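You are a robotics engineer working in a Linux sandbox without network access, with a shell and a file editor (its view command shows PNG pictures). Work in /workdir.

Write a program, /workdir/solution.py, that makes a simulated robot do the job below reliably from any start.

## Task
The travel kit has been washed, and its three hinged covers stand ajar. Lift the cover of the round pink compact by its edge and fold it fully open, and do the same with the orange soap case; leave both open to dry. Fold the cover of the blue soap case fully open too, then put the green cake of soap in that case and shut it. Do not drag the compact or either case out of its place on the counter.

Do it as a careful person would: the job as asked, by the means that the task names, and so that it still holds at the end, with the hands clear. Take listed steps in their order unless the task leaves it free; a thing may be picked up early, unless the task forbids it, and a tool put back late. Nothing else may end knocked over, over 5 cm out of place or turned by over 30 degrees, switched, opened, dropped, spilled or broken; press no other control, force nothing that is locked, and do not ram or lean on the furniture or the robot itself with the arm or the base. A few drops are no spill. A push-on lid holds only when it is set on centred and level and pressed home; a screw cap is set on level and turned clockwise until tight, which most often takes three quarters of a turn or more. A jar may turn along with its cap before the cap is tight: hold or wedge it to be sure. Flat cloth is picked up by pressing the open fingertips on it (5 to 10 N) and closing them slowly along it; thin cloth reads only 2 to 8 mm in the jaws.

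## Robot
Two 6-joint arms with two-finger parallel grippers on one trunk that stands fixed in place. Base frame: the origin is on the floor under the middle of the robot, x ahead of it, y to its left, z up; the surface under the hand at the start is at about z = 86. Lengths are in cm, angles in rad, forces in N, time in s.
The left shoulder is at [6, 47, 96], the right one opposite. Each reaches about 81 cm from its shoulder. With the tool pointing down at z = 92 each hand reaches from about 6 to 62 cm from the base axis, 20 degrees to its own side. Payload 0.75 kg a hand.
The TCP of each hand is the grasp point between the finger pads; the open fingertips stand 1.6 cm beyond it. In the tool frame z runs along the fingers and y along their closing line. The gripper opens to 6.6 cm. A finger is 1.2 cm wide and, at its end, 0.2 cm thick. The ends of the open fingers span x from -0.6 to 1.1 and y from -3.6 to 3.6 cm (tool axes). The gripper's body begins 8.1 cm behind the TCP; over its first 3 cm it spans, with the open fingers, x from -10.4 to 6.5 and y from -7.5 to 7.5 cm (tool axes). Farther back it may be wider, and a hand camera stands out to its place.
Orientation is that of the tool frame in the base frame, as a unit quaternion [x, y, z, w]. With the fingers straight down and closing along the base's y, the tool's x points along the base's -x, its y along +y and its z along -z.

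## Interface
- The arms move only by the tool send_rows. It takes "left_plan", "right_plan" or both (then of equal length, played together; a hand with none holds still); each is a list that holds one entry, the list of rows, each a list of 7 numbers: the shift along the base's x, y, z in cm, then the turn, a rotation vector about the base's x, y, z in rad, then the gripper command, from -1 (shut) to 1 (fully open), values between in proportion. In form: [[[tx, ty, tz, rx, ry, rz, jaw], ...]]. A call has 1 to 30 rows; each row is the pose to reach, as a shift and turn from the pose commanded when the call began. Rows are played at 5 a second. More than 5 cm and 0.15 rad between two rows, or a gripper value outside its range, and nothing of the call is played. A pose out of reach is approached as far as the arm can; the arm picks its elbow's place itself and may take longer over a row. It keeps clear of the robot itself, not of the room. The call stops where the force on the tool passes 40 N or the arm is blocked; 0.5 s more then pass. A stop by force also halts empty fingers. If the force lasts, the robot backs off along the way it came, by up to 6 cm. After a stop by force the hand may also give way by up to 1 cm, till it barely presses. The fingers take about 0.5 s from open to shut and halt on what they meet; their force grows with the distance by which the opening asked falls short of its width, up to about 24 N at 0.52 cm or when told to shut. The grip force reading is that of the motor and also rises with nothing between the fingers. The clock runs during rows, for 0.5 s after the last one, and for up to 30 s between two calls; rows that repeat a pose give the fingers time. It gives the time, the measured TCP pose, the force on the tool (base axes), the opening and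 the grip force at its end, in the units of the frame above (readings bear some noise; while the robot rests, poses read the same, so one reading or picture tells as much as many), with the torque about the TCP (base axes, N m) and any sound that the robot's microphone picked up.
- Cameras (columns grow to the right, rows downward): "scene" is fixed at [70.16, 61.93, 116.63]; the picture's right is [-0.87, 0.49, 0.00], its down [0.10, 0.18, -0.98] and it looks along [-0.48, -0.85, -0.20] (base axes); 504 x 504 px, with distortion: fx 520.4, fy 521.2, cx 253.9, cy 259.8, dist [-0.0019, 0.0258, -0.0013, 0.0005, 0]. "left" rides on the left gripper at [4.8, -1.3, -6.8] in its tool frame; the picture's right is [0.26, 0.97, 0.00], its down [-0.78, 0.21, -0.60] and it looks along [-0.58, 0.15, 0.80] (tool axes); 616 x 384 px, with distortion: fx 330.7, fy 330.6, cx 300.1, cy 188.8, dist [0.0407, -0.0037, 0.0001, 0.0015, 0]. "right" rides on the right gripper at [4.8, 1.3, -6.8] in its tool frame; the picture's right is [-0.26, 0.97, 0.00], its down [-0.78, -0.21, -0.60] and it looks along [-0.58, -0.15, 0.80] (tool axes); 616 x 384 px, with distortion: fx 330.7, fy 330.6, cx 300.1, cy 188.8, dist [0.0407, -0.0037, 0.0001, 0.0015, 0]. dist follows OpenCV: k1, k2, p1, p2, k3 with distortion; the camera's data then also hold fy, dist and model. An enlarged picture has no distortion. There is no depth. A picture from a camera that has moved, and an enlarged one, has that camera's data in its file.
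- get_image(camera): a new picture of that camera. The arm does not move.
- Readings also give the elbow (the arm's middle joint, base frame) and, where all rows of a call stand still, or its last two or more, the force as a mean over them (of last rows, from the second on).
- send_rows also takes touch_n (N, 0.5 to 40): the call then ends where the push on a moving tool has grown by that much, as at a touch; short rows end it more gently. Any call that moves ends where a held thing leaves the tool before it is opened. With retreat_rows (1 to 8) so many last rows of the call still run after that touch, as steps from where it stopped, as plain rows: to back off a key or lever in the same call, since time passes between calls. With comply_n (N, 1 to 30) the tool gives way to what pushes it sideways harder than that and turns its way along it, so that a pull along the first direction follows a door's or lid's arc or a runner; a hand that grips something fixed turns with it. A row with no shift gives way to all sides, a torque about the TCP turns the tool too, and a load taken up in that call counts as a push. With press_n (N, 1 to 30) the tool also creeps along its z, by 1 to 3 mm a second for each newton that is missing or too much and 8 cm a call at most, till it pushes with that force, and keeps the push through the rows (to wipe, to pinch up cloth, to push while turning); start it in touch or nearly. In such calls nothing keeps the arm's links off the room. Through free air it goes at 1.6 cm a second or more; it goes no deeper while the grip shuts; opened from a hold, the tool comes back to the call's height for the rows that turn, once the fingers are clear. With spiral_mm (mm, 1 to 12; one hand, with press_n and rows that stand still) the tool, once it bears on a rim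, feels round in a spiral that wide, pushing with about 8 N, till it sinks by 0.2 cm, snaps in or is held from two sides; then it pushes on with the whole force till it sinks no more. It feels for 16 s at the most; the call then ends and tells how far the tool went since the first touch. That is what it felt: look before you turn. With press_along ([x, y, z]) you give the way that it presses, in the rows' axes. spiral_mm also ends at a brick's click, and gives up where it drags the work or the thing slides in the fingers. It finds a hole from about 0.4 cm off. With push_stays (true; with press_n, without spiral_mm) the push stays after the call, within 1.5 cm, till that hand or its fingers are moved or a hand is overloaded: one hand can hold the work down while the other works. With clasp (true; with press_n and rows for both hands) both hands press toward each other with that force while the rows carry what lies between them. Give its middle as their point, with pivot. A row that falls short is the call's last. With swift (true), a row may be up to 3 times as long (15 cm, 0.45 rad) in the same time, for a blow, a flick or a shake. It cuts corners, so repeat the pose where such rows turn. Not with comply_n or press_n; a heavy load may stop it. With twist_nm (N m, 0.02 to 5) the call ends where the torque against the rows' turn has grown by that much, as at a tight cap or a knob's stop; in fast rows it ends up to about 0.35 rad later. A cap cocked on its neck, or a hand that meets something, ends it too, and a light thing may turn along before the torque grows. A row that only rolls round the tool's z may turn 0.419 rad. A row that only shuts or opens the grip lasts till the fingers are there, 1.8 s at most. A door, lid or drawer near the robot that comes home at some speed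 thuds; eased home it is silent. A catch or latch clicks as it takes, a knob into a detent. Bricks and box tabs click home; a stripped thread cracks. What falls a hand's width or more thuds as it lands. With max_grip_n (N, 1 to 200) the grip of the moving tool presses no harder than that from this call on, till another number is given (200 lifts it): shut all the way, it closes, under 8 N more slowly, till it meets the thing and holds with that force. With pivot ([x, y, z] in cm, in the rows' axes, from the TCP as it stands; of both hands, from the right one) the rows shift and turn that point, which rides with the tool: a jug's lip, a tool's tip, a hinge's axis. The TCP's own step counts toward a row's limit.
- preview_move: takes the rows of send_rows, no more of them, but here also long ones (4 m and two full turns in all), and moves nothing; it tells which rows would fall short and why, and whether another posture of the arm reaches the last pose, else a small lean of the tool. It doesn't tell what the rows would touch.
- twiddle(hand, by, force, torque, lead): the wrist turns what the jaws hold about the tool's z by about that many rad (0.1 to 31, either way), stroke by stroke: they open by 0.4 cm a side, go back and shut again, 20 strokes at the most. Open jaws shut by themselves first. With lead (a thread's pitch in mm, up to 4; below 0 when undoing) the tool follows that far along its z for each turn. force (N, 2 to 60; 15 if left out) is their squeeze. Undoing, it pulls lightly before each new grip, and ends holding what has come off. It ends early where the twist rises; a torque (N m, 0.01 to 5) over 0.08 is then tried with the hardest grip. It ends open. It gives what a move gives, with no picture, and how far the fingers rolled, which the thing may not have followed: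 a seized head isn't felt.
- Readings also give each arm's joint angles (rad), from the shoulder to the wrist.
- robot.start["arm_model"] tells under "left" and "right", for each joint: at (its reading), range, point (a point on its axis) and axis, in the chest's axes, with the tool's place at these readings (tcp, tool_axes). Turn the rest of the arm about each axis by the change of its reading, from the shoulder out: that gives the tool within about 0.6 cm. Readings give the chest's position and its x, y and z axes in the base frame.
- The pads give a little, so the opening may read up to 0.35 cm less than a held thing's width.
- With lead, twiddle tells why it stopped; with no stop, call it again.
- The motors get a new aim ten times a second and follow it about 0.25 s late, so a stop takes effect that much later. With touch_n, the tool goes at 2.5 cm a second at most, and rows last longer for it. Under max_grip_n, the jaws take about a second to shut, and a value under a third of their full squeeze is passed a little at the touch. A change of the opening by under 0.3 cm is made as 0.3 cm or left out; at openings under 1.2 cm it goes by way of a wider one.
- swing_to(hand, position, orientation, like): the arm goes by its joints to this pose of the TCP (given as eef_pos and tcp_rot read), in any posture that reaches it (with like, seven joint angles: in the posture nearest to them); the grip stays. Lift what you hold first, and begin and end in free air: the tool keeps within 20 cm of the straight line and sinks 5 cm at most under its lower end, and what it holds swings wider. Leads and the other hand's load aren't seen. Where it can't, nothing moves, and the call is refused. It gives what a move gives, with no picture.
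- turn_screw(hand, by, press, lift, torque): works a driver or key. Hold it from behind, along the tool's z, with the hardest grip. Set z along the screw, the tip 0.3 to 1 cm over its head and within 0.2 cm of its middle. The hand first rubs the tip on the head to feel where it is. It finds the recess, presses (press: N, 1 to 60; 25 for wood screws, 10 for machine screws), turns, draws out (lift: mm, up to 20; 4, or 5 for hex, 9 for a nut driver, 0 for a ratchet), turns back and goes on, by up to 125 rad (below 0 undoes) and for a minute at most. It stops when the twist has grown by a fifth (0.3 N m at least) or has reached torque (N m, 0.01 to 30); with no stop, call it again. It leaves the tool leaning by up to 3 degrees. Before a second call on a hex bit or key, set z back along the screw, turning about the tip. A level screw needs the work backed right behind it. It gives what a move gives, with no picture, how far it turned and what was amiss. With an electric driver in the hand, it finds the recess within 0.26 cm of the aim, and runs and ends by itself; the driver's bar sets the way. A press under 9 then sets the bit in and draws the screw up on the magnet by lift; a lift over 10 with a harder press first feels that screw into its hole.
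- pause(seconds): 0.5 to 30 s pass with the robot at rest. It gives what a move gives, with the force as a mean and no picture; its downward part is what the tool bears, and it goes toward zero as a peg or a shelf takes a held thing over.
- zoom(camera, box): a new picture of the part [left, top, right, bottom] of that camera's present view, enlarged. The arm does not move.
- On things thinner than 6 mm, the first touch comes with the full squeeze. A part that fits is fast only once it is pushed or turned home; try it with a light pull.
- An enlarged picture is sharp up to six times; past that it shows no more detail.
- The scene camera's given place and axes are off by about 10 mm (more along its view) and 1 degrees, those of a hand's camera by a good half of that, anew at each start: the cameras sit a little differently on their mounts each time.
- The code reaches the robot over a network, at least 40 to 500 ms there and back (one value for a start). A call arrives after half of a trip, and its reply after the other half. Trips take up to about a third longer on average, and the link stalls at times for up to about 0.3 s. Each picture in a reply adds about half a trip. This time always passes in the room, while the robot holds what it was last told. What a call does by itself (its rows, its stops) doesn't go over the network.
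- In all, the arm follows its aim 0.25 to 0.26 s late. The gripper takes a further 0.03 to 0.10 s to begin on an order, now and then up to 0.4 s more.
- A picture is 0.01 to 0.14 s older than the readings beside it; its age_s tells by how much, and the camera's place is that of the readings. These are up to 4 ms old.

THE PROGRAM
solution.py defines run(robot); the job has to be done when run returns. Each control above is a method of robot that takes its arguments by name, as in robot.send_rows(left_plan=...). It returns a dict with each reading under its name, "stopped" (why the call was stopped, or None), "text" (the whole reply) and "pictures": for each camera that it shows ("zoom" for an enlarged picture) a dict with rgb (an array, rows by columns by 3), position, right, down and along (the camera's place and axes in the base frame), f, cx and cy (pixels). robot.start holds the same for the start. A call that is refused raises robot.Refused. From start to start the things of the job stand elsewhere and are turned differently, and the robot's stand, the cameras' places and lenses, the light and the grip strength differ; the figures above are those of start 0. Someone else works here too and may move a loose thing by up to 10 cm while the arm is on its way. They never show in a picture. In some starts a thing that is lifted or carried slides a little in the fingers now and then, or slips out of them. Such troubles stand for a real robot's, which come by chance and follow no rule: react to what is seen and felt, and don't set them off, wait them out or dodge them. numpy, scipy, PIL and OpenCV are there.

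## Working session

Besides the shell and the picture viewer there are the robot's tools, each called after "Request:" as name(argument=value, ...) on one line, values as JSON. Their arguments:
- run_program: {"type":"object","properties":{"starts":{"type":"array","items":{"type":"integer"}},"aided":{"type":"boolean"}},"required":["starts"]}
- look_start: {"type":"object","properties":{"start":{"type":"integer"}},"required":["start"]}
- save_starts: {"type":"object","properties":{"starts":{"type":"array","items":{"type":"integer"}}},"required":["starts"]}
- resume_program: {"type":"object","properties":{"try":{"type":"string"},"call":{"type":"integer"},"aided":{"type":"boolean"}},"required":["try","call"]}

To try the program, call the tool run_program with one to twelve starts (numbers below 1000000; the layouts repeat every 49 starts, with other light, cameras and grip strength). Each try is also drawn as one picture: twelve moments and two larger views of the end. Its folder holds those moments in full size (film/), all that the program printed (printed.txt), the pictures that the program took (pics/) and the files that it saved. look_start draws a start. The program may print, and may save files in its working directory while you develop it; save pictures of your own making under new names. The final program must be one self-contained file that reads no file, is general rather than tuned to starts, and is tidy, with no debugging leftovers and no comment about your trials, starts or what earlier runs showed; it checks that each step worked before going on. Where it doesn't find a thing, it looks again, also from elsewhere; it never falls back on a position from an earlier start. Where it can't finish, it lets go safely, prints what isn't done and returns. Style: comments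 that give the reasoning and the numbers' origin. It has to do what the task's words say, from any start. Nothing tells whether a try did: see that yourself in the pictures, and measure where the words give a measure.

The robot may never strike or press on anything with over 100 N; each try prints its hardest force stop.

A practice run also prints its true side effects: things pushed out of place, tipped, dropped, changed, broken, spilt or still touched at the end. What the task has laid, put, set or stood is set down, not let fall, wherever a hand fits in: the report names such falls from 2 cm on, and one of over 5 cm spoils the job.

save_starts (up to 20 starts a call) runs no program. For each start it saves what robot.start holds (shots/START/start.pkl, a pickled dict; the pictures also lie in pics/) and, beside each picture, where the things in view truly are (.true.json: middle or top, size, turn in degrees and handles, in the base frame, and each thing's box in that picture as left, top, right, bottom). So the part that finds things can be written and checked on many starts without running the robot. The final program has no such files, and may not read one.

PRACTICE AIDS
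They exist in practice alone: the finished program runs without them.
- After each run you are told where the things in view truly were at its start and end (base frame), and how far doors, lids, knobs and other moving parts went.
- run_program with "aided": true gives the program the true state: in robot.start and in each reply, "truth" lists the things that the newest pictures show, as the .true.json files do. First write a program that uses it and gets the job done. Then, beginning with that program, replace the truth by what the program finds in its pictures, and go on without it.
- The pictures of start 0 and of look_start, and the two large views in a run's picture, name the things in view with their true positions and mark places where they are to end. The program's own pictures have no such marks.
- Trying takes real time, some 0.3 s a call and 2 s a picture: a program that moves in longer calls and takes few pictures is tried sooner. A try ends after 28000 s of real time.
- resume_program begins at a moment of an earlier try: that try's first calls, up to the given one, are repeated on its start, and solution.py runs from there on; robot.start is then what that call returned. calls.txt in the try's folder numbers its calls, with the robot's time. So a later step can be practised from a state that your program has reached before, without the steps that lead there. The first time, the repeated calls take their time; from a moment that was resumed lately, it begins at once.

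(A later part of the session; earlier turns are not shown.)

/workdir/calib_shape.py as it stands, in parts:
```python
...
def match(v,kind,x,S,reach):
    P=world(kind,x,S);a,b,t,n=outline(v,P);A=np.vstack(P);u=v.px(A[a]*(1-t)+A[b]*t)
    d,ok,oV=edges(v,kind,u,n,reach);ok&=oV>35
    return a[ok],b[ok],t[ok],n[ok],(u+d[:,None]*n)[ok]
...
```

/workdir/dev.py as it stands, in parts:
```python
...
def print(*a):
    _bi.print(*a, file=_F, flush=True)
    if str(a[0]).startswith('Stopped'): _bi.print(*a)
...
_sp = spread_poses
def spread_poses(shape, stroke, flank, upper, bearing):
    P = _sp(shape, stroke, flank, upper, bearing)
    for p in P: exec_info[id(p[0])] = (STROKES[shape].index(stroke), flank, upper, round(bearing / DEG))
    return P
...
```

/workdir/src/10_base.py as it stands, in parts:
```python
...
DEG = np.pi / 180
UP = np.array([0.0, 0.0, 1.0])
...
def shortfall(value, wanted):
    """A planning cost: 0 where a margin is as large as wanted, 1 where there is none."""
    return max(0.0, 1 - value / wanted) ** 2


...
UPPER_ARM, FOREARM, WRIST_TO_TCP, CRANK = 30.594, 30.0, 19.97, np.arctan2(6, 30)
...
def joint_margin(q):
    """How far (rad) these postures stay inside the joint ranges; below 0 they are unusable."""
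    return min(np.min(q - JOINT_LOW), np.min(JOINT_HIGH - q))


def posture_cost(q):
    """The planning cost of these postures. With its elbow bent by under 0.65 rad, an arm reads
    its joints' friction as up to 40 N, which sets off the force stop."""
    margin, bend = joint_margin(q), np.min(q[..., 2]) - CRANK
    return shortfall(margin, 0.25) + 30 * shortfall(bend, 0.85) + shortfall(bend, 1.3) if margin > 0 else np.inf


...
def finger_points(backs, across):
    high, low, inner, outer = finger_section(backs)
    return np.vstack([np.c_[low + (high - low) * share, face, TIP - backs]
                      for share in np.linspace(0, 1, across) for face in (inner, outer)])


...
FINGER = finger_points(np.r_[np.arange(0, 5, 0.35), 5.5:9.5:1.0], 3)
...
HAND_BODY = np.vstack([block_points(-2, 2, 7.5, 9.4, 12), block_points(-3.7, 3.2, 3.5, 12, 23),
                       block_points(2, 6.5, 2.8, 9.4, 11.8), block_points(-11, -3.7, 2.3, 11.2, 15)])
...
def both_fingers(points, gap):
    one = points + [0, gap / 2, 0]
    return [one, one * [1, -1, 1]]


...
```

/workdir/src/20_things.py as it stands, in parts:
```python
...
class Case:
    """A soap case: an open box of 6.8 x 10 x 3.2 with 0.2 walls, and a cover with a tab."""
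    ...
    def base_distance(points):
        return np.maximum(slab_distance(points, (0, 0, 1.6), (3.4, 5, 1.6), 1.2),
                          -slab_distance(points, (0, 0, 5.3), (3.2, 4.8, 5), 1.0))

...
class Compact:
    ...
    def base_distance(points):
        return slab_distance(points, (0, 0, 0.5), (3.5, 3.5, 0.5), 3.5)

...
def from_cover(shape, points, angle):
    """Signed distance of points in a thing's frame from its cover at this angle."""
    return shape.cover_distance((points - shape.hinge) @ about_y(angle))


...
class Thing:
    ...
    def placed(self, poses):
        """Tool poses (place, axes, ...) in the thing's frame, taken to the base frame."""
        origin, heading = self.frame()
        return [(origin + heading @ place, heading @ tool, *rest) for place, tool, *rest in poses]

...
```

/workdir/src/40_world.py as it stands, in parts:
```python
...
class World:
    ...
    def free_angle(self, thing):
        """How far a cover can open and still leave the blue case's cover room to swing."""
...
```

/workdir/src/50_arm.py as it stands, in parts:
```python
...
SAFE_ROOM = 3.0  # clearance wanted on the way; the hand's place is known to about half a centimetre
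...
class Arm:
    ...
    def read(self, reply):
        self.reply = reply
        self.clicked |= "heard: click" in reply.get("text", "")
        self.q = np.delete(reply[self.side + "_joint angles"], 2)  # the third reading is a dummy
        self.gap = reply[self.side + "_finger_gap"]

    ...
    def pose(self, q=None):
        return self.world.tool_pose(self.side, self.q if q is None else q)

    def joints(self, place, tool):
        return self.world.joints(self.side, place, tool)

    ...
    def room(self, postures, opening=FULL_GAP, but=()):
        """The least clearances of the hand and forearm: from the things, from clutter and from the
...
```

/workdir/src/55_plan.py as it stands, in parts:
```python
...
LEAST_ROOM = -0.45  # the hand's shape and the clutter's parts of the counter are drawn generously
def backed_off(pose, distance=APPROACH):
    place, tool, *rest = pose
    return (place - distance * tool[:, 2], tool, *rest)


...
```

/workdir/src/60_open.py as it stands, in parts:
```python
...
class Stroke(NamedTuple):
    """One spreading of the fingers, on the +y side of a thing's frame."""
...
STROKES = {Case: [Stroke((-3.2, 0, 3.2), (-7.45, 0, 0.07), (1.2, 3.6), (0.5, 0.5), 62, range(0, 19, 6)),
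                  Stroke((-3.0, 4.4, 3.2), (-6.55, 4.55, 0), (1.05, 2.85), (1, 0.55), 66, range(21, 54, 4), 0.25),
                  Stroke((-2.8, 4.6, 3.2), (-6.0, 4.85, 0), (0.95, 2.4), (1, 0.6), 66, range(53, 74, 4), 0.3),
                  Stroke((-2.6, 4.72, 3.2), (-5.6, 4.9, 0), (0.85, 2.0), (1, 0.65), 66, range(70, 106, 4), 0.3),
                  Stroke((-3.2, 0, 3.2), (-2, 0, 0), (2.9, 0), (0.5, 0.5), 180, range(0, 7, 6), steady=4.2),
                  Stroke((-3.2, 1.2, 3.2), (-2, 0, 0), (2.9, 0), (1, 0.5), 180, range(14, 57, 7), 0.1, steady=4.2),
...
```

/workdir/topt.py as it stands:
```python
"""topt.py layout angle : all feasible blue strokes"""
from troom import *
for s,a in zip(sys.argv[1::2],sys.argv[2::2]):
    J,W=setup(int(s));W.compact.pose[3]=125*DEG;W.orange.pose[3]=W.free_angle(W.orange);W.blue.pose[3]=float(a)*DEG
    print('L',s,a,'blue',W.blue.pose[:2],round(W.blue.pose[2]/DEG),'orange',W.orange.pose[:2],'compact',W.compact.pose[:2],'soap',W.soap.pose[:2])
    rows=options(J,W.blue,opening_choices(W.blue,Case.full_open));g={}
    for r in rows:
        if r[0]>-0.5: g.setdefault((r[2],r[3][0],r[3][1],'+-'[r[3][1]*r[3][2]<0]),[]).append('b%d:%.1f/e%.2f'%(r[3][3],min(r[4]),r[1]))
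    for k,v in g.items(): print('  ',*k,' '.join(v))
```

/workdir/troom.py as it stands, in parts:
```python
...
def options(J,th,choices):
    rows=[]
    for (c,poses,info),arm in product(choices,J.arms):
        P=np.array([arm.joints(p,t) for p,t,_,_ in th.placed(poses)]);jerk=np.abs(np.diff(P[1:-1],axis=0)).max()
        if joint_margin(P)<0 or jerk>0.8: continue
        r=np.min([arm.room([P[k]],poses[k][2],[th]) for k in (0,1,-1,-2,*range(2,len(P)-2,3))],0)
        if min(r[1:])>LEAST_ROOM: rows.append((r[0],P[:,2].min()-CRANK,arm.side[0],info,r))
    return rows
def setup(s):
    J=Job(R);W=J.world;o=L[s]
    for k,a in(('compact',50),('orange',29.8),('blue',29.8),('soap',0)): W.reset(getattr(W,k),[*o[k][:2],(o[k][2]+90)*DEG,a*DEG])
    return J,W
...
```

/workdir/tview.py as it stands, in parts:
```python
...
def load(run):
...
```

```bash
cd /workdir; cat > tused.py <<'E'
import glob,re,collections
import numpy as np
rows=collections.defaultdict(list)
for d in sorted(glob.glob('runs/0[3-9][0-9]_*/dev.log')):
    if int(d[5:8])<37: continue
    L=open(d).read().split('\n')
    for i,l in enumerate(L):
        m=re.match(r'plan (blue case|orange case|pink compact) (\w+) \[(.*)\]',l)
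        if not m: continue
        v=[float(x) for x in m[3].split()]
        if v[0]<0: continue
        T=[]
        for k in L[i+1:]:
            if k.startswith('plan'): break
            if k.startswith('#') and ' e[' in k and k.count('|')==1:
                t=re.sub(r'.* g\d+ ?','',k).split('|')[0].split()
                if len(t)==6: T.append([float(x) for x in t])
        if not T: continue
        T=np.array(T);s=int(d.split('start')[1].split('/')[0])
        rows[(m[1][:4]=='pink',int(v[0]),int(v[3]),'+-'[v[1]*v[2]<0])].append('L%d:%.1f/%d/t%d'%(s%49,np.linalg.norm(T[-1,:2]-T[0,:2]),(T[-1,3]-T[0,3]+180)%360-180,T[:,4].max()))
for k in sorted(rows): print(*k,len(rows[k]),' '.join(rows[k][:12]))
E
python tused.py
```

```text
False 0 0 + 4 L39:0.0/0/t0 L39:0.1/0/t0 L44:0.1/0/t0 L29:0.2/0/t3
False 0 0 - 1 L47:0.1/-1/t1
False 0 6 - 15 L20:0.1/0/t1 L33:0.3/0/t1 L34:0.1/0/t0 L36:0.1/0/t0 L40:0.2/0/t1 L41:0.1/0/t0 L45:0.1/0/t1 L11:0.1/0/t0 L21:0.1/0/t1 L28:0.1/0/t1 L29:0.1/0/t2 L42:0.1/0/t0
False 0 12 + 2 L41:0.2/0/t0 L45:0.2/0/t0
False 0 12 - 3 L46:0.1/0/t0 L17:0.0/0/t1 L32:0.1/0/t0
False 0 18 + 1 L42:0.1/-1/t0
False 1 33 + 1 L21:0.3/2/t1
False 1 33 - 2 L35:0.2/-1/t4 L37:0.1/-1/t1
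False 1 37 - 2 L37:0.2/0/t0 L44:0.2/0/t0
False 1 41 - 1 L35:0.2/-1/t1
False 1 53 + 1 L17:0.1/0/t0
False 2 57 + 1 L20:0.1/1/t0
False 2 61 + 3 L33:0.2/-1/t1 L34:0.2/0/t2 L46:0.1/1/t0
False 2 65 - 1 L11:0.4/-2/t0
False 3 74 - 1 L40:0.4/4/t2
False 3 78 + 2 L39:0.1/-1/t0 L43:0.3/2/t1
False 3 82 - 1 L32:0.2/-4/t0
False 3 94 + 2 L36:0.4/-2/t3 L28:0.3/-3/t2
False 3 102 + 1 L48:0.1/2/t2
False 4 0 + 8 L33:0.2/0/t4 L41:0.1/0/t5 L44:0.0/0/t3 L45:0.2/-1/t3 L28:0.1/0/t4 L42:0.1/0/t5 L43:0.3/0/t4 L48:0.1/-1/t3
False 4 6 + 2 L39:0.1/0/t5 L11:0.1/0/t5
False 4 6 - 11 L20:0.1/0/t3 L34:0.1/0/t3 L36:0.1/0/t2 L40:0.1/0/t4 L46:0.0/0/t4 L11:0.1/-2/t0 L17:0.1/0/t4 L21:0.1/0/t4 L29:0.4/0/t2 L32:0.2/0/t4 L47:0.1/0/t4
False 5 14 + 2 L35:0.3/1/t6 L37:0.5/3/t6
False 5 21 + 1 L41:0.1/0/t3
False 5 28 + 3 L44:0.1/-1/t2 L21:0.1/0/t2 L42:0.1/0/t4
False 5 35 + 1 L45:0.3/0/t2
False 5 35 - 1 L29:0.4/0/t2
False 5 42 + 1 L37:0.3/-2/t2
False 5 56 + 2 L35:0.4/0/t2 L11:0.2/1/t3
False 6 47 + 2 L33:0.6/-3/t2 L46:1.2/-7/t1
False 6 75 - 1 L32:0.5/-1/t3
False 6 82 + 1 L17:0.4/0/t3
False 7 68 + 1 L40:0.8/-3/t4
False 7 75 + 2 L34:0.2/-2/t2 L39:0.5/1/t3
False 7 82 + 1 L36:0.3/1/t3
False 8 110 + 1 L43:5.6/-69/t34
False 8 110 - 1 L47:1.1/3/t4
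False 8 124 + 1 L48:7.1/-59/t45
False 9 96 + 1 L28:0.5/-1/t2
False 10 61 + 1 L20:1.0/3/t1
True 0 44 + 1 L35:0.2/-1/t0
True 0 50 + 6 L37:0.1/0/t1 L39:0.1/3/t2 L41:0.1/4/t3 L44:0.1/0/t1 L11:0.2/4/t3 L42:0.1/3/t3
True 0 56 + 6 L33:0.2/3/t3 L36:0.2/3/t2 L40:0.0/1/t1 L45:0.2/4/t2 L21:0.2/4/t4 L29:0.1/4/t3
True 0 62 + 9 L20:0.1/4/t2 L34:0.1/4/t3 L46:0.1/4/t0 L17:0.1/4/t3 L28:0.1/4/t3 L32:0.0/4/t3 L43:0.1/4/t2 L47:0.1/3/t2 L48:0.1/5/t0
```

```bash
cd /workdir; cat tplan.py; cat tsearch2.py | head -40
```

```text
import pickle,sys,time,glob
exec(''.join(open(f).read() for f in sorted(glob.glob('src/*.py'))))
_d=open('dev.py').read();exec(_d[_d.index('exec_info = {}'):_d.index('_bp = best_plan')])
np.set_printoptions(precision=2,suppress=True,linewidth=200)
L=pickle.load(open('layouts.pkl','rb'))
class R: start=pickle.load(open('shots/0/start.pkl','rb'))
for s in [int(a) for a in sys.argv[1:]]:
    J=Job(R);W=J.world;o=L[s];line='%2d'%s
    for k,a in(('compact',50),('orange',29.8),('blue',29.8),('soap',0)): W.reset(getattr(W,k),[*o[k][:2],(o[k][2]+90)*DEG,a*DEG])
    for th in W.things[:3]:
        goal=th.shape.full_open if th is W.blue else W.free_angle(th);line+=' G%.0f'%(goal/DEG)*int(goal<th.shape.full_open)
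        while not J.stands_at(th,goal):
            try: arm,lk,st=best_plan(J.arms,th,opening_choices(th,goal));info=_info(arm,th,st)
            except GiveUp as e:
                line+=' | %s FAIL at %.0f'%(th.name[4],th.pose[3]/DEG)
                th.pose[3]=66*DEG if th.pose[3]<0.6 else th.shape.full_open;continue
            line+=' | %s%d%s b%d'%(arm.side[0],info[0],'+-'[info[1]*info[2]<0],info[3])+(' r%.1f'%info[6])*int(info[6]<1.5)+(' e%.2f'%info[4])*int(info[4]<0.7)+(' j%.1f'%info[5])*int(info[5]>0.5)+(' c%.1f'%info[7])*int(info[7]<0.5);th.pose[3]=min(st[-1][3]+DEG,th.shape.full_open)
    print(line,flush=True)
from tsearch import *
keep=pickle.load(open('/tmp/keep.pkl','rb'));start=int(sys.argv[1]);names=[k for k,a in keep if a==start]
res={}
base=list(STROKES[Case])
for s in [int(a) for a in sys.argv[2:]]:
    J,W=setup(s);th=W.blue;W.compact.pose[3]=125*DEG;W.orange.pose[3]=W.free_angle(W.orange)-(3*DEG if s==29 else 0);th.pose[3]=(start+1)*DEG;rows=[]
    for k,st in [(k,fam[k]) for k in names]+[('S%d'%i,base[i]) for i in (3,4,5,6)]:
        STROKES[Case]=[st];best=None
        for (c,poses,info),arm in product(opening_choices(th,th.shape.full_open),J.arms):
            if poses[-1][3]<129*DEG: continue
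            P=np.array([arm.joints(p,t) for p,t,_,_ in th.placed([poses[0],poses[1],poses[len(poses)//2],poses[-2],poses[-1]])])
            if joint_margin(P)<0.03 or P[:,2].min()-CRANK<0.45 or np.abs(np.diff(P[1:-1],axis=0)).max()>2: continue
            r=np.min([arm.room([q],poses[i][2],[th]) for q,i in zip(P,(0,1,len(poses)//2,-2,-1))],0)
            if min(r[1:])>0 and (best is None or r[0]>best[0]): best=(r[0],k,arm.side[0],info[1:],P[:,2].min()-CRANK)
        if best: rows.append(best);res[s,k]=best
    rows.sort(key=lambda r:-r[0]);print(s,' | '.join('%.1f %s %s b%d e%.2f'%(r[0],r[1],r[2],r[3][2],r[4]) for r in rows[:4]),'|| old',['%.1f'%r[0] for r in rows if r[1][0]=='S'],flush=True)
pickle.dump(res,open('/tmp/res_%s_%s.pkl'%(start,sys.argv[2]),'wb'))
```

```bash
cd /workdir; sed -i 's/^    for (c,poses,info),arm in product(choices,J.arms):/    for (c,poses),arm in product(choices,J.arms):\n        info=exec_info[id(poses[1][0])]/' troom.py; sed -i "s|^np.set_printoptions(precision=2,suppress=True,linewidth=200)$|_d=open('dev.py').read();exec(_d[_d.index('exec_info = {}'):_d.index('_bp = best_plan')])\nnp.set_printoptions(precision=2,suppress=True,linewidth=200)|" troom.py
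cat > taudit.py <<'E'
from troom import *
TIPP=finger_points(np.arange(0,0.31,0.1),11);FIN=finger_points(np.arange(0,6,0.1),9)
def audit(s,up,b,start=66):
    P=spread_poses(Case,s,1,up,b*DEG)
    def slit(place,tool,opening,angle):
        f=np.vstack(both_fingers(FINGER,opening))@tool.T+place
        return from_cover(Case,f,start*DEG).min() if angle<start*DEG else 0.0
    while len(P)>3 and slit(*P[1])>0.45: P=P[1:]
    lo=lambda F,p,t,op:both_fingers(F,op)[up>0]@t.T+p
    hi=lambda F,p,t,op:both_fingers(F,op)[up<0]@t.T+p
    tip=[Case.base_distance(lo(TIPP,p,t,op)).min() for p,t,op,a in P]
    pen=min(Case.base_distance(lo(FIN,p,t,op)).min() for p,t,op,a in P)
    p,t,op,a=P[0]
    # entry: tip along the way in, 0.15 higher
    ent=min(Case.base_distance(lo(TIPP,p-k*t[:,2]+0.15*UP,t,op)).min() for k in np.arange(0,2.5,0.1))
    inside=4.8-lo(TIPP,p,t,op)[:,1].max()
    ub=min(Case.base_distance(hi(FIN,p,t,op)).min() for p,t,op,a in P)
    rail=min((HAND_BODY@t.T+p)[:,2].min() for p,t,op,a in P)
    return dict(op0=P[0][2],slit=slit(*P[0]),tip0=tip[0],tip=min(tip),ent=ent,inside=inside,pen=pen,ub=ub,rail=rail,op1=P[-1][2],end=P[-1][3]/DEG,el=np.degrees(np.arcsin(-P[0][1][2,2])))
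if __name__=='__main__':
  for i,s in enumerate(STROKES[Case]):
    if i>5:
      for b in s.bearings:
        print('S%d b%d'%(i,b),' '.join('%s %.2f'%kv for kv in audit(s,1,b).items()))
E
timeout 500 python taudit.py;  timeout 500 python topt.py 43 74 48 68 26 70 47 70
```

```text
S6 b40 op0 1.67 slit 0.50 tip0 0.92 tip 0.90 ent 0.45 inside 0.92 pen -0.00 ub 1.00 rail 6.29 op1 5.71 end 145.82 el 53.55
S6 b47 op0 1.68 slit 0.53 tip0 0.99 tip 0.96 ent 0.46 inside 0.99 pen -0.00 ub 1.00 rail 5.92 op1 5.84 end 146.17 el 50.90
S6 b54 op0 1.69 slit 0.52 tip0 1.00 tip 1.00 ent 0.48 inside 1.05 pen -0.00 ub 1.00 rail 5.53 op1 5.95 end 146.25 el 48.19
S6 b61 op0 1.67 slit 0.54 tip0 1.00 tip 1.00 ent 0.50 inside 1.10 pen -0.00 ub 1.00 rail 5.12 op1 6.05 end 145.96 el 45.51
S6 b68 op0 1.67 slit 0.53 tip0 0.91 tip 0.91 ent 0.52 inside 1.15 pen -0.00 ub 1.00 rail 4.70 op1 6.14 end 146.77 el 42.76
S6 b75 op0 1.68 slit 0.53 tip0 0.79 tip 0.79 ent 0.51 inside 1.18 pen -0.00 ub 1.00 rail 4.28 op1 6.19 end 146.58 el 40.02
S6 b82 op0 1.68 slit 0.52 tip0 0.68 tip 0.68 ent 0.51 inside 1.21 pen -0.00 ub 1.00 rail 3.84 op1 6.20 end 143.85 el 37.29
S6 b89 op0 1.68 slit 0.52 tip0 0.58 tip 0.58 ent 0.53 inside 1.23 pen -0.00 ub 1.07 rail 3.39 op1 6.21 end 142.23 el 34.56
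S6 b96 op0 1.68 slit 0.51 tip0 0.52 tip 0.52 ent 0.55 inside 1.25 pen -0.00 ub 1.18 rail 2.93 op1 6.22 end 140.59 el 31.82
S6 b103 op0 1.68 slit 0.50 tip0 0.52 tip 0.52 ent 0.55 inside 1.25 pen -0.00 ub 1.30 rail 2.46 op1 6.23 end 139.81 el 29.04
S6 b110 op0 1.68 slit 0.49 tip0 0.52 tip 0.52 ent 0.56 inside 1.25 pen -0.01 ub 1.42 rail 1.98 op1 6.24 end 140.08 el 26.21
S6 b117 op0 1.68 slit 0.48 tip0 0.53 tip 0.53 ent 0.58 inside 1.24 pen -0.01 ub 1.54 rail 1.47 op1 6.24 end 140.08 el 23.26
S6 b124 op0 1.68 slit 0.47 tip0 0.55 tip 0.55 ent 0.58 inside 1.22 pen -0.02 ub 1.67 rail 0.92 op1 6.23 end 139.81 el 20.15
S7 b54 op0 0.00 slit 0.76 tip0 0.38 tip 0.38 ent 0.35 inside 0.86 pen -0.00 ub 0.47 rail 6.61 op1 6.00 end 149.30 el 60.37
S7 b61 op0 0.00 slit 0.76 tip0 0.27 tip 0.27 ent 0.26 inside 0.89 pen 0.00 ub 0.40 rail 6.01 op1 6.17 end 152.92 el 57.66
S7 b68 op0 0.00 slit 0.76 tip0 0.16 tip 0.16 ent 0.16 inside 0.92 pen -0.00 ub 0.30 rail 5.59 op1 6.18 end 146.19 el 54.98
S7 b75 op0 0.00 slit 0.75 tip0 0.06 tip 0.06 ent 0.11 inside 0.94 pen 0.00 ub 0.23 rail 5.22 op1 6.19 end 140.57 el 52.33
S7 b82 op0 0.00 slit 0.74 tip0 0.01 tip 0.01 ent 0.07 inside 0.95 pen -0.00 ub 0.14 rail 4.91 op1 6.21 end 138.23 el 49.70
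S7 b89 op0 0.00 slit 0.73 tip0 -0.02 tip -0.02 ent 0.08 inside 0.96 pen -0.02 ub 0.06 rail 4.45 op1 6.21 end 138.23 el 47.09
S7 b96 op0 0.00 slit 0.71 tip0 -0.03 tip -0.03 ent 0.07 inside 0.96 pen -0.01 ub 0.05 rail 3.97 op1 6.21 end 138.23 el 44.47
S7 b103 op0 0.00 slit 0.70 tip0 -0.02 tip -0.02 ent 0.09 inside 0.95 pen 0.00 ub 0.07 rail 3.47 op1 6.21 end 138.23 el 41.83
S7 b110 op0 0.00 slit 0.67 tip0 0.00 tip 0.00 ent 0.12 inside 0.90 pen -0.00 ub 0.09 rail 2.95 op1 6.21 end 138.23 el 39.14
S7 b117 op0 0.00 slit 0.65 tip0 0.03 tip 0.03 ent 0.13 inside 0.76 pen -0.00 ub 0.11 rail 2.41 op1 6.21 end 138.23 el 36.38
S7 b124 op0 0.00 slit 0.61 tip0 0.03 tip 0.03 ent 0.13 inside 0.60 pen -0.01 ub 0.14 rail 1.83 op1 6.21 end 138.23 el 33.51
S8 b89 op0 0.00 slit 1.08 tip0 0.66 tip 0.66 ent 0.07 inside 0.66 pen -0.09 ub 0.21 rail 2.79 op1 4.90 end 146.10 el 42.65
S8 b96 op0 0.00 slit 1.02 tip0 0.46 tip 0.46 ent -0.03 inside 0.46 pen -0.10 ub 0.10 rail 2.43 op1 4.90 end 143.10 el 42.85
S8 b103 op0 0.00 slit 0.95 tip0 0.26 tip 0.26 ent -0.09 inside 0.26 pen -0.10 ub -0.04 rail 2.08 op1 4.90 end 140.10 el 43.08
S8 b110 op0 0.00 slit 0.89 tip0 0.06 tip 0.06 ent -0.10 inside 0.06 pen -0.10 ub -0.10 rail 1.66 op1 4.90 end 140.10 el 43.35
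S8 b117 op0 0.00 slit 0.82 tip0 -0.07 tip -0.07 ent -0.10 inside -0.14 pen -0.10 ub -0.09 rail 1.23 op1 4.90 end 140.10 el 43.64
S8 b124 op0 0.00 slit 0.76 tip0 -0.09 tip -0.09 ent -0.10 inside -0.34 pen -0.10 ub -0.10 rail 0.77 op1 4.90 end 140.10 el 43.97
S8 b131 op0 0.00 slit 0.71 tip0 -0.09 tip -0.09 ent -0.10 inside -0.54 pen -0.10 ub -0.10 rail 0.27 op1 4.90 end 140.10 el 44.31
S9 b54 op0 0.00 slit 0.80 tip0 0.45 tip 0.45 ent 0.45 inside 1.06 pen -0.00 ub 0.40 rail 6.25 op1 5.94 end 149.86 el 57.48
S9 b61 op0 0.00 slit 0.90 tip0 0.36 tip 0.36 ent 0.36 inside 1.10 pen -0.00 ub 0.42 rail 5.73 op1 6.02 end 149.59 el 54.44
S9 b68 op0 1.30 slit 0.48 tip0 0.53 tip 0.53 ent 0.47 inside 1.14 pen -0.00 ub 0.98 rail 5.24 op1 6.15 end 154.05 el 47.04
S9 b75 op0 1.30 slit 0.56 tip0 0.44 tip 0.44 ent 0.44 inside 1.17 pen -0.00 ub 1.00 rail 4.91 op1 6.16 end 149.13 el 44.23
S9 b82 op0 1.30 slit 0.66 tip0 0.36 tip 0.36 ent 0.44 inside 1.20 pen -0.00 ub 1.00 rail 4.63 op1 6.16 end 145.23 el 41.53
S9 b89 op0 1.67 slit 0.46 tip0 0.41 tip 0.41 ent 0.49 inside 1.21 pen -0.00 ub 1.00 rail 4.32 op1 6.16 end 142.32 el 37.93
S9 b96 op0 1.67 slit 0.52 tip0 0.42 tip 0.42 ent 0.50 inside 1.23 pen -0.00 ub 1.00 rail 3.93 op1 6.16 end 140.41 el 35.41
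S9 b103 op0 1.67 slit 0.55 tip0 0.42 tip 0.42 ent 0.50 inside 1.24 pen -0.00 ub 1.00 rail 3.55 op1 6.17 end 139.52 el 32.96
S9 b110 op0 1.67 slit 0.55 tip0 0.42 tip 0.42 ent 0.50 inside 1.25 pen -0.00 ub 1.02 rail 3.18 op1 6.17 end 139.52 el 30.57
S10 b47 op0 1.30 slit 0.53 tip0 1.00 tip 1.00 ent 0.69 inside 1.63 pen 0.00 ub 0.93 rail 5.34 op1 5.39 end 148.62 el 48.12
S10 b54 op0 1.30 slit 0.59 tip0 1.00 tip 1.00 ent 0.73 inside 1.73 pen -0.00 ub 0.99 rail 5.00 op1 5.52 end 149.24 el 45.18
S10 b61 op0 1.30 slit 0.68 tip0 1.00 tip 1.00 ent 0.73 inside 1.81 pen -0.00 ub 1.00 rail 4.65 op1 5.62 end 148.42 el 42.30
L 43 74 blue [52.9 12.4] 155 orange [35.  23.8] compact [45.  -9.2] soap [34.9  7.7]
   r 6 1 + b75:1.8/e0.31 b82:1.0/e0.49 b89:0.7/e0.61 b96:0.5/e0.68 b103:0.4/e0.71 b110:0.2/e0.72
   r 6 1 - b103:0.3/e0.73 b110:0.2/e0.74
   l 6 -1 - b110:0.9/e0.36 b117:0.4/e0.49 b124:-0.1/e0.54
   l 6 -1 + b110:0.9/e0.33 b117:0.9/e0.47 b124:0.6/e0.53
   r 7 1 + b82:2.2/e0.41 b89:2.0/e0.55 b96:1.9/e0.66 b103:1.7/e0.70
   l 7 -1 - b96:1.6/e0.39 b103:1.5/e0.54 b110:1.4/e0.62 b117:1.2/e0.67 b124:0.8/e0.71
   l 7 -1 + b96:1.6/e0.37 b103:1.7/e0.53 b110:1.7/e0.60 b117:1.9/e0.66 b124:1.4/e0.70
   r 8 1 + b89:1.4/e0.66 b96:1.9/e0.72
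   l 8 -1 - b96:1.9/e0.53
   l 8 -1 + b96:1.5/e0.51 b103:1.6/e0.68 b110:1.2/e0.77 b117:0.8/e0.83 b124:0.3/e0.88
   r 9 1 + b75:2.7/e0.31 b82:2.0/e0.48 b89:1.4/e0.59 b96:1.0/e0.67 b103:0.8/e0.70 b110:0.8/e0.71
   r 9 1 - b110:0.8/e0.72
   l 9 -1 - b110:0.9/e0.29
   l 9 -1 + b110:1.4/e0.27
L 48 68 blue [58.2 10.1] 159 orange [41.6 23. ] compact [ 51.6 -10. ] soap [40.9 -6.7]
   r 6 1 + b96:-0.3/e0.24 b103:-0.3/e0.38 b110:-0.3/e0.44 b117:-0.3/e0.44 b124:-0.2/e0.42
   r 6 1 - b110:-0.2/e0.46 b117:-0.2/e0.46 b124:-0.3/e0.45
   r 7 1 + b103:0.7/e0.27 b110:0.4/e0.44 b117:0.4/e0.47
   r 8 1 + b96:0.7/e0.30
   l 8 -1 + b117:0.1/e0.37 b124:0.1/e0.45
   r 9 1 + b103:-0.0/e0.34 b110:-0.1/e0.40
L 26 70 blue [60.5  3.1] 262 orange [38.9 18. ] compact [ 48.9 -15. ] soap [ 39.9 -10.8]
   l 5 -1 + b35:3.4/e0.44 b42:2.5/e0.61 b49:1.6/e0.71 b56:1.1/e0.79
   l 6 -1 - b40:2.0/e0.50 b47:1.2/e0.58 b54:0.2/e0.64 b61:-0.2/e0.68 b68:-0.4/e0.72 b75:-0.5/e0.75 b82:-0.5/e0.77 b89:-0.4/e0.79 b96:-0.2/e0.80 b103:0.1/e0.81 b110:0.4/e0.82 b117:0.4/e0.82 b124:-0.1/e0.81
   l 6 -1 + b40:2.4/e0.50 b47:1.5/e0.59 b54:0.6/e0.65 b61:-0.3/e0.69 b68:-0.3/e0.72 b75:-0.4/e0.74 b82:-0.4/e0.77 b89:-0.4/e0.79 b96:-0.2/e0.80 b103:-0.1/e0.81 b110:0.3/e0.81 b117:0.5/e0.81 b124:0.4/e0.81
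   l 7 -1 - b54:1.1/e0.45 b61:1.0/e0.53 b68:0.8/e0.58 b75:0.5/e0.62 b82:0.3/e0.65 b89:0.4/e0.67 b96:0.5/e0.69 b103:0.9/e0.70 b110:1.1/e0.71 b117:1.2/e0.68 b124:0.9/e0.61
   l 7 -1 + b54:1.1/e0.48 b61:1.0/e0.52 b68:0.8/e0.57 b75:0.7/e0.61 b82:0.4/e0.64 b89:0.3/e0.66 b96:0.5/e0.68 b103:0.6/e0.69 b110:1.1/e0.70 b117:1.2/e0.70 b124:1.3/e0.70
   l 8 -1 - b89:1.2/e0.60 b96:1.4/e0.62 b103:1.6/e0.63 b110:1.2/e0.61 b117:0.7/e0.40
   l 9 -1 - b54:0.8/e0.62 b61:0.4/e0.66 b68:0.3/e0.70 b75:0.2/e0.74 b82:0.1/e0.76 b89:0.0/e0.78 b96:-0.0/e0.79 b103:-0.1/e0.80 b110:-0.0/e0.80
   l 9 -1 + b54:1.1/e0.63 b61:0.6/e0.67 b68:0.3/e0.69 b75:0.3/e0.73 b82:0.2/e0.75 b89:0.1/e0.77 b96:-0.0/e0.79 b103:-0.1/e0.79 b110:-0.2/e0.80
   l 10 -1 - b47:1.4/e0.70 b54:0.8/e0.75 b61:0.1/e0.79
   l 10 -1 + b47:1.7/e0.70 b54:0.9/e0.76 b61:0.3/e0.80
L 47 70 blue [54.   7.4] 260 orange [40.  19.6] compact [ 50.  -13.4] soap [ 40.7 -11.1]
   l 4 1 - b0:0.5/e0.28
   l 4 -1 + b0:0.5/e0.28 b6:-0.1/e0.59
   l 5 -1 + b14:-0.4/e0.69
   l 6 -1 - b54:-0.1/e1.22 b61:-0.2/e1.24 b75:-0.3/e1.28 b82:-0.2/e1.30 b89:-0.3/e1.31 b96:-0.2/e1.32 b103:-0.0/e1.32 b110:-0.1/e1.33 b117:-0.1/e1.33 b124:-0.1/e1.32
   l 6 -1 + b54:-0.3/e1.22 b61:0.1/e1.24 b68:-0.3/e1.26 b75:-0.3/e1.28 b82:-0.2/e1.29 b89:-0.4/e1.31 b96:-0.4/e1.31
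   l 7 -1 - b54:0.2/e1.12 b61:-0.1/e1.16 b68:-0.3/e1.18 b75:-0.3/e1.21 b82:-0.2/e1.22 b89:-0.1/e1.24 b96:0.0/e1.25 b103:0.2/e1.25 b110:0.4/e1.26 b117:0.5/e1.24 b124:0.4/e1.20
   l 7 -1 + b54:0.5/e1.14 b61:0.1/e1.15 b68:-0.2/e1.18 b75:-0.4/e1.20 b82:-0.4/e1.22 b89:-0.2/e1.23 b96:0.0/e1.24 b103:0.2/e1.25 b110:0.3/e1.25 b117:0.4/e1.25
   l 8 -1 - b89:0.9/e1.20 b96:0.7/e1.21 b103:1.0/e1.22 b110:1.2/e1.20 b117:0.7/e1.11 b124:0.2/e0.99 b131:-0.3/e0.83
   l 9 -1 - b54:0.3/e1.20 b61:0.3/e1.23 b68:-0.0/e1.25 b75:-0.2/e1.27 b82:-0.3/e1.29 b89:-0.3/e1.30 b96:-0.2/e1.31 b103:-0.1/e1.31 b110:-0.1/e1.32
   l 9 -1 + b54:0.2/e1.21 b61:0.3/e1.23 b68:0.3/e1.25 b75:-0.0/e1.27 b82:-0.3/e1.28 b89:-0.4/e1.30 b96:-0.3/e1.30 b103:-0.3/e1.31 b110:-0.1/e1.31
```

```bash
cd /workdir; cat > ts5.py <<'E'
from taudit import *
part=int(sys.argv[1]);keep=[]
fam=list(product((-2.3,-1.6,-0.9,-0.2,0.6,1.4),(3.6,4.2,4.8,5.4),(1.2,1.7,2.3,3.0),(-0.6,0.4,1.2,2,2.8),(1,0)))
t0=time.time()
for hx,r,b0,db,s0 in fam[part::2]:
    s=Stroke((hx,4.8,3.2),(-r,5,0),(b0,round(b0+db,2)),(s0,1),180,None)
    for b in range(89,153,7):
        try: a=audit(s,1,b,67)
        except Exception as e: continue
        if a['slit']<0.3 or a['end']<130: break
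        if a['tip']>0.25 and a['ent']>0.25 and a['pen']>-0.04 and a['ub']>0.25 and a['rail']>0.8: keep.append((s,b,a))
print(len(keep),time.time()-t0)
pickle.dump([(tuple(s),b,a) for s,b,a in keep],open('/tmp/k5_%d.pkl'%part,'wb'))
E
(timeout 570 python ts5.py 0 & timeout 570 python ts5.py 1; wait)
```

```text
0 47.80458402633667
0 65.10996508598328
```

```bash
cd /workdir; sed -i 's/    P=spread_poses(Case,s,1,up,b\*DEG)/    P=_sp(Case,s,1,up,b*DEG)/; s/^from troom import \*/from troom import *\nfrom troom import _sp/' taudit.py; (timeout 570 python ts5.py 0 & timeout 570 python ts5.py 1; wait)
```

```text
0 63.55722093582153
427 94.23798418045044
```

```bash
cd /workdir; cat > ts6.py <<'E'
from taudit import *
from troom import _sp
keep=[k for f in sys.argv[1].split(',') for k in pickle.load(open(f,'rb'))]
for s in [int(a) for a in sys.argv[2:]]:
    J,W=setup(s);th=W.blue;W.compact.pose[3]=125*DEG;W.orange.pose[3]=W.free_angle(W.orange);th.pose[3]=68*DEG;rows=[]
    for st,b,a in keep:
        st=Stroke(*st)
        for flank,up,arm in product((1,-1),(1,-1),J.arms):
            poses=_sp(Case,st,flank,up,b*DEG);poses=[p for p in poses if p[2]>=a['op0']-0.01]
            p,t,_,an=poses[-1];poses=[backed_off(poses[0]),poses[0],poses[len(poses)//2],poses[-1],backed_off((p,t,0.0,an))]
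            P=np.array([arm.joints(p,t) for p,t,_,_ in th.placed(poses)])
            if joint_margin(P)<0.02 or np.abs(np.diff(P[1:-1],axis=0)).max()>2.5: continue
            r=np.min([arm.room([q],p[2],[th]) for q,p in zip(P,poses)],0)
            if min(r)>LEAST_ROOM: rows.append((posture_cost(P)+3*shortfall(min(r),SAFE_ROOM)+20*shortfall(r[0],1.2),arm.side[0],'+-'[flank*up<0],st.held[0],st.lifted[0],st.backs,st.across,b,r,P[:,2].min()-CRANK,a))
    rows.sort(key=lambda r:r[0]);print('L',s)
    for r in rows[:10]: print('  %.1f'%r[0],*r[1:9],'e%.2f'%r[9],' '.join('%s %.2f'%(k,r[10][k]) for k in ('op0','slit','tip','ent','ub','op1')),flush=True)
E
(timeout 570 python ts6.py /tmp/k5_1.pkl 43 48 > /tmp/a.txt & timeout 570 python ts6.py /tmp/k5_1.pkl 26 47 > /tmp/b.txt; wait); cat /tmp/a.txt /tmp/b.txt
```

```text
L 43
L 48
L 26
L 47
```

```bash
cd /workdir; (timeout 570 python ts6.py /tmp/k5_0.pkl 43 48 > /tmp/a.txt & timeout 570 python ts6.py /tmp/k5_0.pkl 26 47 > /tmp/b.txt; wait); cat /tmp/a.txt /tmp/b.txt
```

```text
L 43
  0.4 l + -1.6 -3.6 (1.2, 4.0) (1, 1) 124 [3.98 2.65 2.62] e0.79 op0 0.00 slit 0.38 tip 0.34 ent 0.43 ub 0.42 op1 4.84
  0.5 l + -1.6 -3.6 (1.2, 4.0) (1, 1) 131 [3.98 2.66 2.05] e0.81 op0 0.00 slit 0.38 tip 0.36 ent 0.44 ub 0.35 op1 4.84
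  0.5 l + -1.6 -3.6 (1.2, 4.0) (1, 1) 117 [3.97 2.71 3.03] e0.76 op0 0.00 slit 0.39 tip 0.33 ent 0.41 ub 0.41 op1 4.84
  0.7 l + -0.9 -4.2 (1.2, 4.0) (1, 1) 117 [3.81 2.56 1.92] e0.78 op0 0.00 slit 0.36 tip 0.52 ent 0.41 ub 0.60 op1 4.73
  0.7 l + -1.6 -3.6 (1.2, 4.0) (1, 1) 110 [3.97 2.85 3.31] e0.73 op0 0.00 slit 0.39 tip 0.36 ent 0.40 ub 0.46 op1 4.84
  0.9 l + -0.9 -4.2 (1.2, 4.0) (1, 1) 110 [3.81 2.62 2.45] e0.73 op0 0.00 slit 0.38 tip 0.69 ent 0.41 ub 0.62 op1 4.73
  1.0 l + -0.9 -4.2 (1.2, 4.0) (1, 1) 124 [3.81 2.82 1.38] e0.84 op0 0.00 slit 0.34 tip 0.33 ent 0.36 ub 0.49 op1 4.73
  1.1 l + -1.6 -3.6 (1.2, 4.0) (1, 1) 103 [3.98 2.82 3.61] e0.70 op0 0.00 slit 0.40 tip 0.39 ent 0.44 ub 0.45 op1 4.84
  1.1 l + -0.2 -4.8 (1.7, 4.5) (1, 1) 117 [3.51 2.99 1.32] e0.81 op0 0.00 slit 0.41 tip 0.76 ent 0.32 ub 0.50 op1 4.19
  1.2 r + -0.9 -4.8 (1.2, 4.0) (1, 1) 103 [2.23 9.28 2.67] e0.73 op0 0.00 slit 0.69 tip 0.62 ent 0.37 ub 0.51 op1 5.32
L 48
  4.6 r + 0.6 -3.6 (1.2, 3.2) (1, 1) 103 [1.38 5.12 1.66] e0.57 op0 0.00 slit 0.41 tip 0.73 ent 0.34 ub 0.52 op1 3.40
  5.4 r + -0.9 -4.2 (1.2, 4.0) (1, 1) 110 [1.64 6.55 2.45] e0.53 op0 0.00 slit 0.38 tip 0.69 ent 0.41 ub 0.62 op1 4.73
  5.7 r + -0.2 -3.6 (1.2, 3.2) (1, 1) 103 [1.16 5.73 1.89] e0.54 op0 0.00 slit 0.57 tip 0.96 ent 0.43 ub 0.60 op1 4.16
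  5.7 r + -0.9 -4.2 (1.2, 4.0) (1, 1) 117 [1.5  6.42 1.92] e0.53 op0 0.00 slit 0.36 tip 0.52 ent 0.41 ub 0.60 op1 4.73
  6.1 r + -0.2 -3.6 (1.2, 3.2) (1, 1) 110 [1.06 5.61 1.4 ] e0.55 op0 0.00 slit 0.55 tip 0.81 ent 0.44 ub 0.62 op1 4.16
  6.2 r + 0.6 -3.6 (1.2, 3.2) (1, 1) 96 [1.52 3.95 1.95] e0.51 op0 0.00 slit 0.44 tip 0.91 ent 0.40 ub 0.61 op1 3.40
  6.4 r + -0.2 -4.8 (1.7, 4.5) (1, 1) 110 [1.66 5.42 1.6 ] e0.50 op0 0.00 slit 0.43 tip 1.00 ent 0.43 ub 0.62 op1 4.19
  6.5 r + -0.9 -4.8 (1.2, 4.0) (1, 1) 110 [1.03 5.48 2.3 ] e0.53 op0 0.00 slit 0.65 tip 0.43 ent 0.27 ub 0.40 op1 5.32
  6.6 r + -1.6 -3.6 (1.2, 4.0) (1, 1) 117 [1.55 7.28 3.03] e0.49 op0 0.00 slit 0.39 tip 0.33 ent 0.41 ub 0.41 op1 4.84
  6.9 r + -0.2 -4.8 (1.7, 4.5) (1, 1) 103 [1.81 4.37 1.88] e0.47 op0 0.00 slit 0.45 tip 1.00 ent 0.52 ub 0.73 op1 4.19
L 26
  1.5 l - -0.2 -4.2 (1.2, 3.2) (1, 1) 103 [1.86 8.64 1.26] e0.76 op0 0.00 slit 0.88 tip 0.68 ent 0.29 ub 0.46 op1 4.72
  1.6 l - -0.2 -4.2 (1.2, 3.2) (1, 1) 96 [1.33 8.6  1.5 ] e0.75 op0 0.00 slit 0.94 tip 0.87 ent 0.38 ub 0.58 op1 4.71
  1.6 l + -0.9 -3.6 (1.2, 3.2) (1, 1) 117 [1.39 8.68 1.42] e0.74 op0 0.00 slit 0.70 tip 0.82 ent 0.47 ub 0.60 op1 4.82
  1.7 l + -0.9 -3.6 (1.7, 3.7) (1, 1) 103 [1.49 8.19 2.05] e0.71 op0 0.00 slit 0.61 tip 1.00 ent 0.67 ub 0.69 op1 4.35
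  1.8 l - -0.9 -4.2 (1.7, 3.7) (1, 1) 89 [1.25 8.04 1.61] e0.73 op0 0.00 slit 0.93 tip 1.00 ent 0.64 ub 0.78 op1 4.92
  1.8 l + -0.9 -3.6 (1.7, 3.7) (1, 1) 110 [1.38 8.2  1.53] e0.72 op0 0.00 slit 0.60 tip 0.93 ent 0.65 ub 0.70 op1 4.35
  1.8 l + -1.6 -3.6 (2.3, 4.3) (1, 1) 117 [1.44 7.57 1.6 ] e0.71 op0 0.00 slit 0.64 tip 0.56 ent 0.64 ub 0.31 op1 4.46
  1.9 l + -0.9 -3.6 (1.7, 3.7) (1, 1) 96 [1.42 8.2  2.55] e0.71 op0 0.00 slit 0.62 tip 1.00 ent 0.64 ub 0.68 op1 4.34
  1.9 l - -0.9 -4.2 (1.7, 3.7) (1, 1) 103 [1.11 8.05 1.04] e0.76 op0 0.00 slit 0.86 tip 0.78 ent 0.63 ub 0.78 op1 4.92
  1.9 l - -1.6 -3.6 (1.7, 3.7) (1, 1) 103 [1.14 7.98 1.07] e0.75 op0 0.00 slit 0.84 tip 0.56 ent 0.56 ub 0.67 op1 5.03
L 47
  0.8 l - 0.6 -3.6 (1.2, 3.2) (1, 1) 89 [ 1.49 15.3   1.71] e1.21 op0 0.00 slit 0.47 tip 0.95 ent 0.43 ub 0.60 op1 3.40
  0.8 l - -0.2 -4.8 (1.7, 4.5) (1, 1) 96 [ 1.42 14.38  1.57] e1.20 op0 0.00 slit 0.47 tip 1.00 ent 0.57 ub 0.81 op1 4.19
  0.9 l - 0.6 -3.6 (1.2, 3.2) (1, 1) 96 [ 1.4  15.32  1.41] e1.22 op0 0.00 slit 0.44 tip 0.91 ent 0.40 ub 0.61 op1 3.40
  0.9 l - -0.9 -4.2 (1.2, 4.0) (1, 1) 103 [ 1.44 14.74  1.39] e1.21 op0 0.00 slit 0.39 tip 0.83 ent 0.43 ub 0.60 op1 4.73
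  0.9 l - -0.2 -4.8 (1.2, 4.0) (1, 1) 89 [ 1.38 14.79  2.08] e1.20 op0 0.00 slit 0.69 tip 0.92 ent 0.36 ub 0.59 op1 4.65
  0.9 l - -0.9 -4.2 (1.2, 4.0) (1, 1) 96 [ 1.32 14.72  1.61] e1.21 op0 0.00 slit 0.40 tip 0.93 ent 0.44 ub 0.58 op1 4.73
  1.0 l - -0.2 -4.8 (1.7, 4.5) (1, 1) 103 [ 1.32 14.4   1.31] e1.21 op0 0.00 slit 0.45 tip 1.00 ent 0.52 ub 0.73 op1 4.19
  1.0 l + -1.6 -3.6 (1.2, 4.0) (1, 1) 124 [ 1.27 14.3   2.62] e1.18 op0 0.00 slit 0.38 tip 0.34 ent 0.43 ub 0.42 op1 4.84
  1.0 l - -0.9 -4.2 (1.2, 4.0) (1, 1) 110 [ 1.45 14.77  1.26] e1.22 op0 0.00 slit 0.38 tip 0.69 ent 0.41 ub 0.62 op1 4.73
  1.1 l - -0.9 -4.2 (1.2, 4.0) (1, 1) 117 [ 1.36 14.81  1.22] e1.21 op0 0.00 slit 0.36 tip 0.52 ent 0.41 ub 0.60 op1 4.73
```

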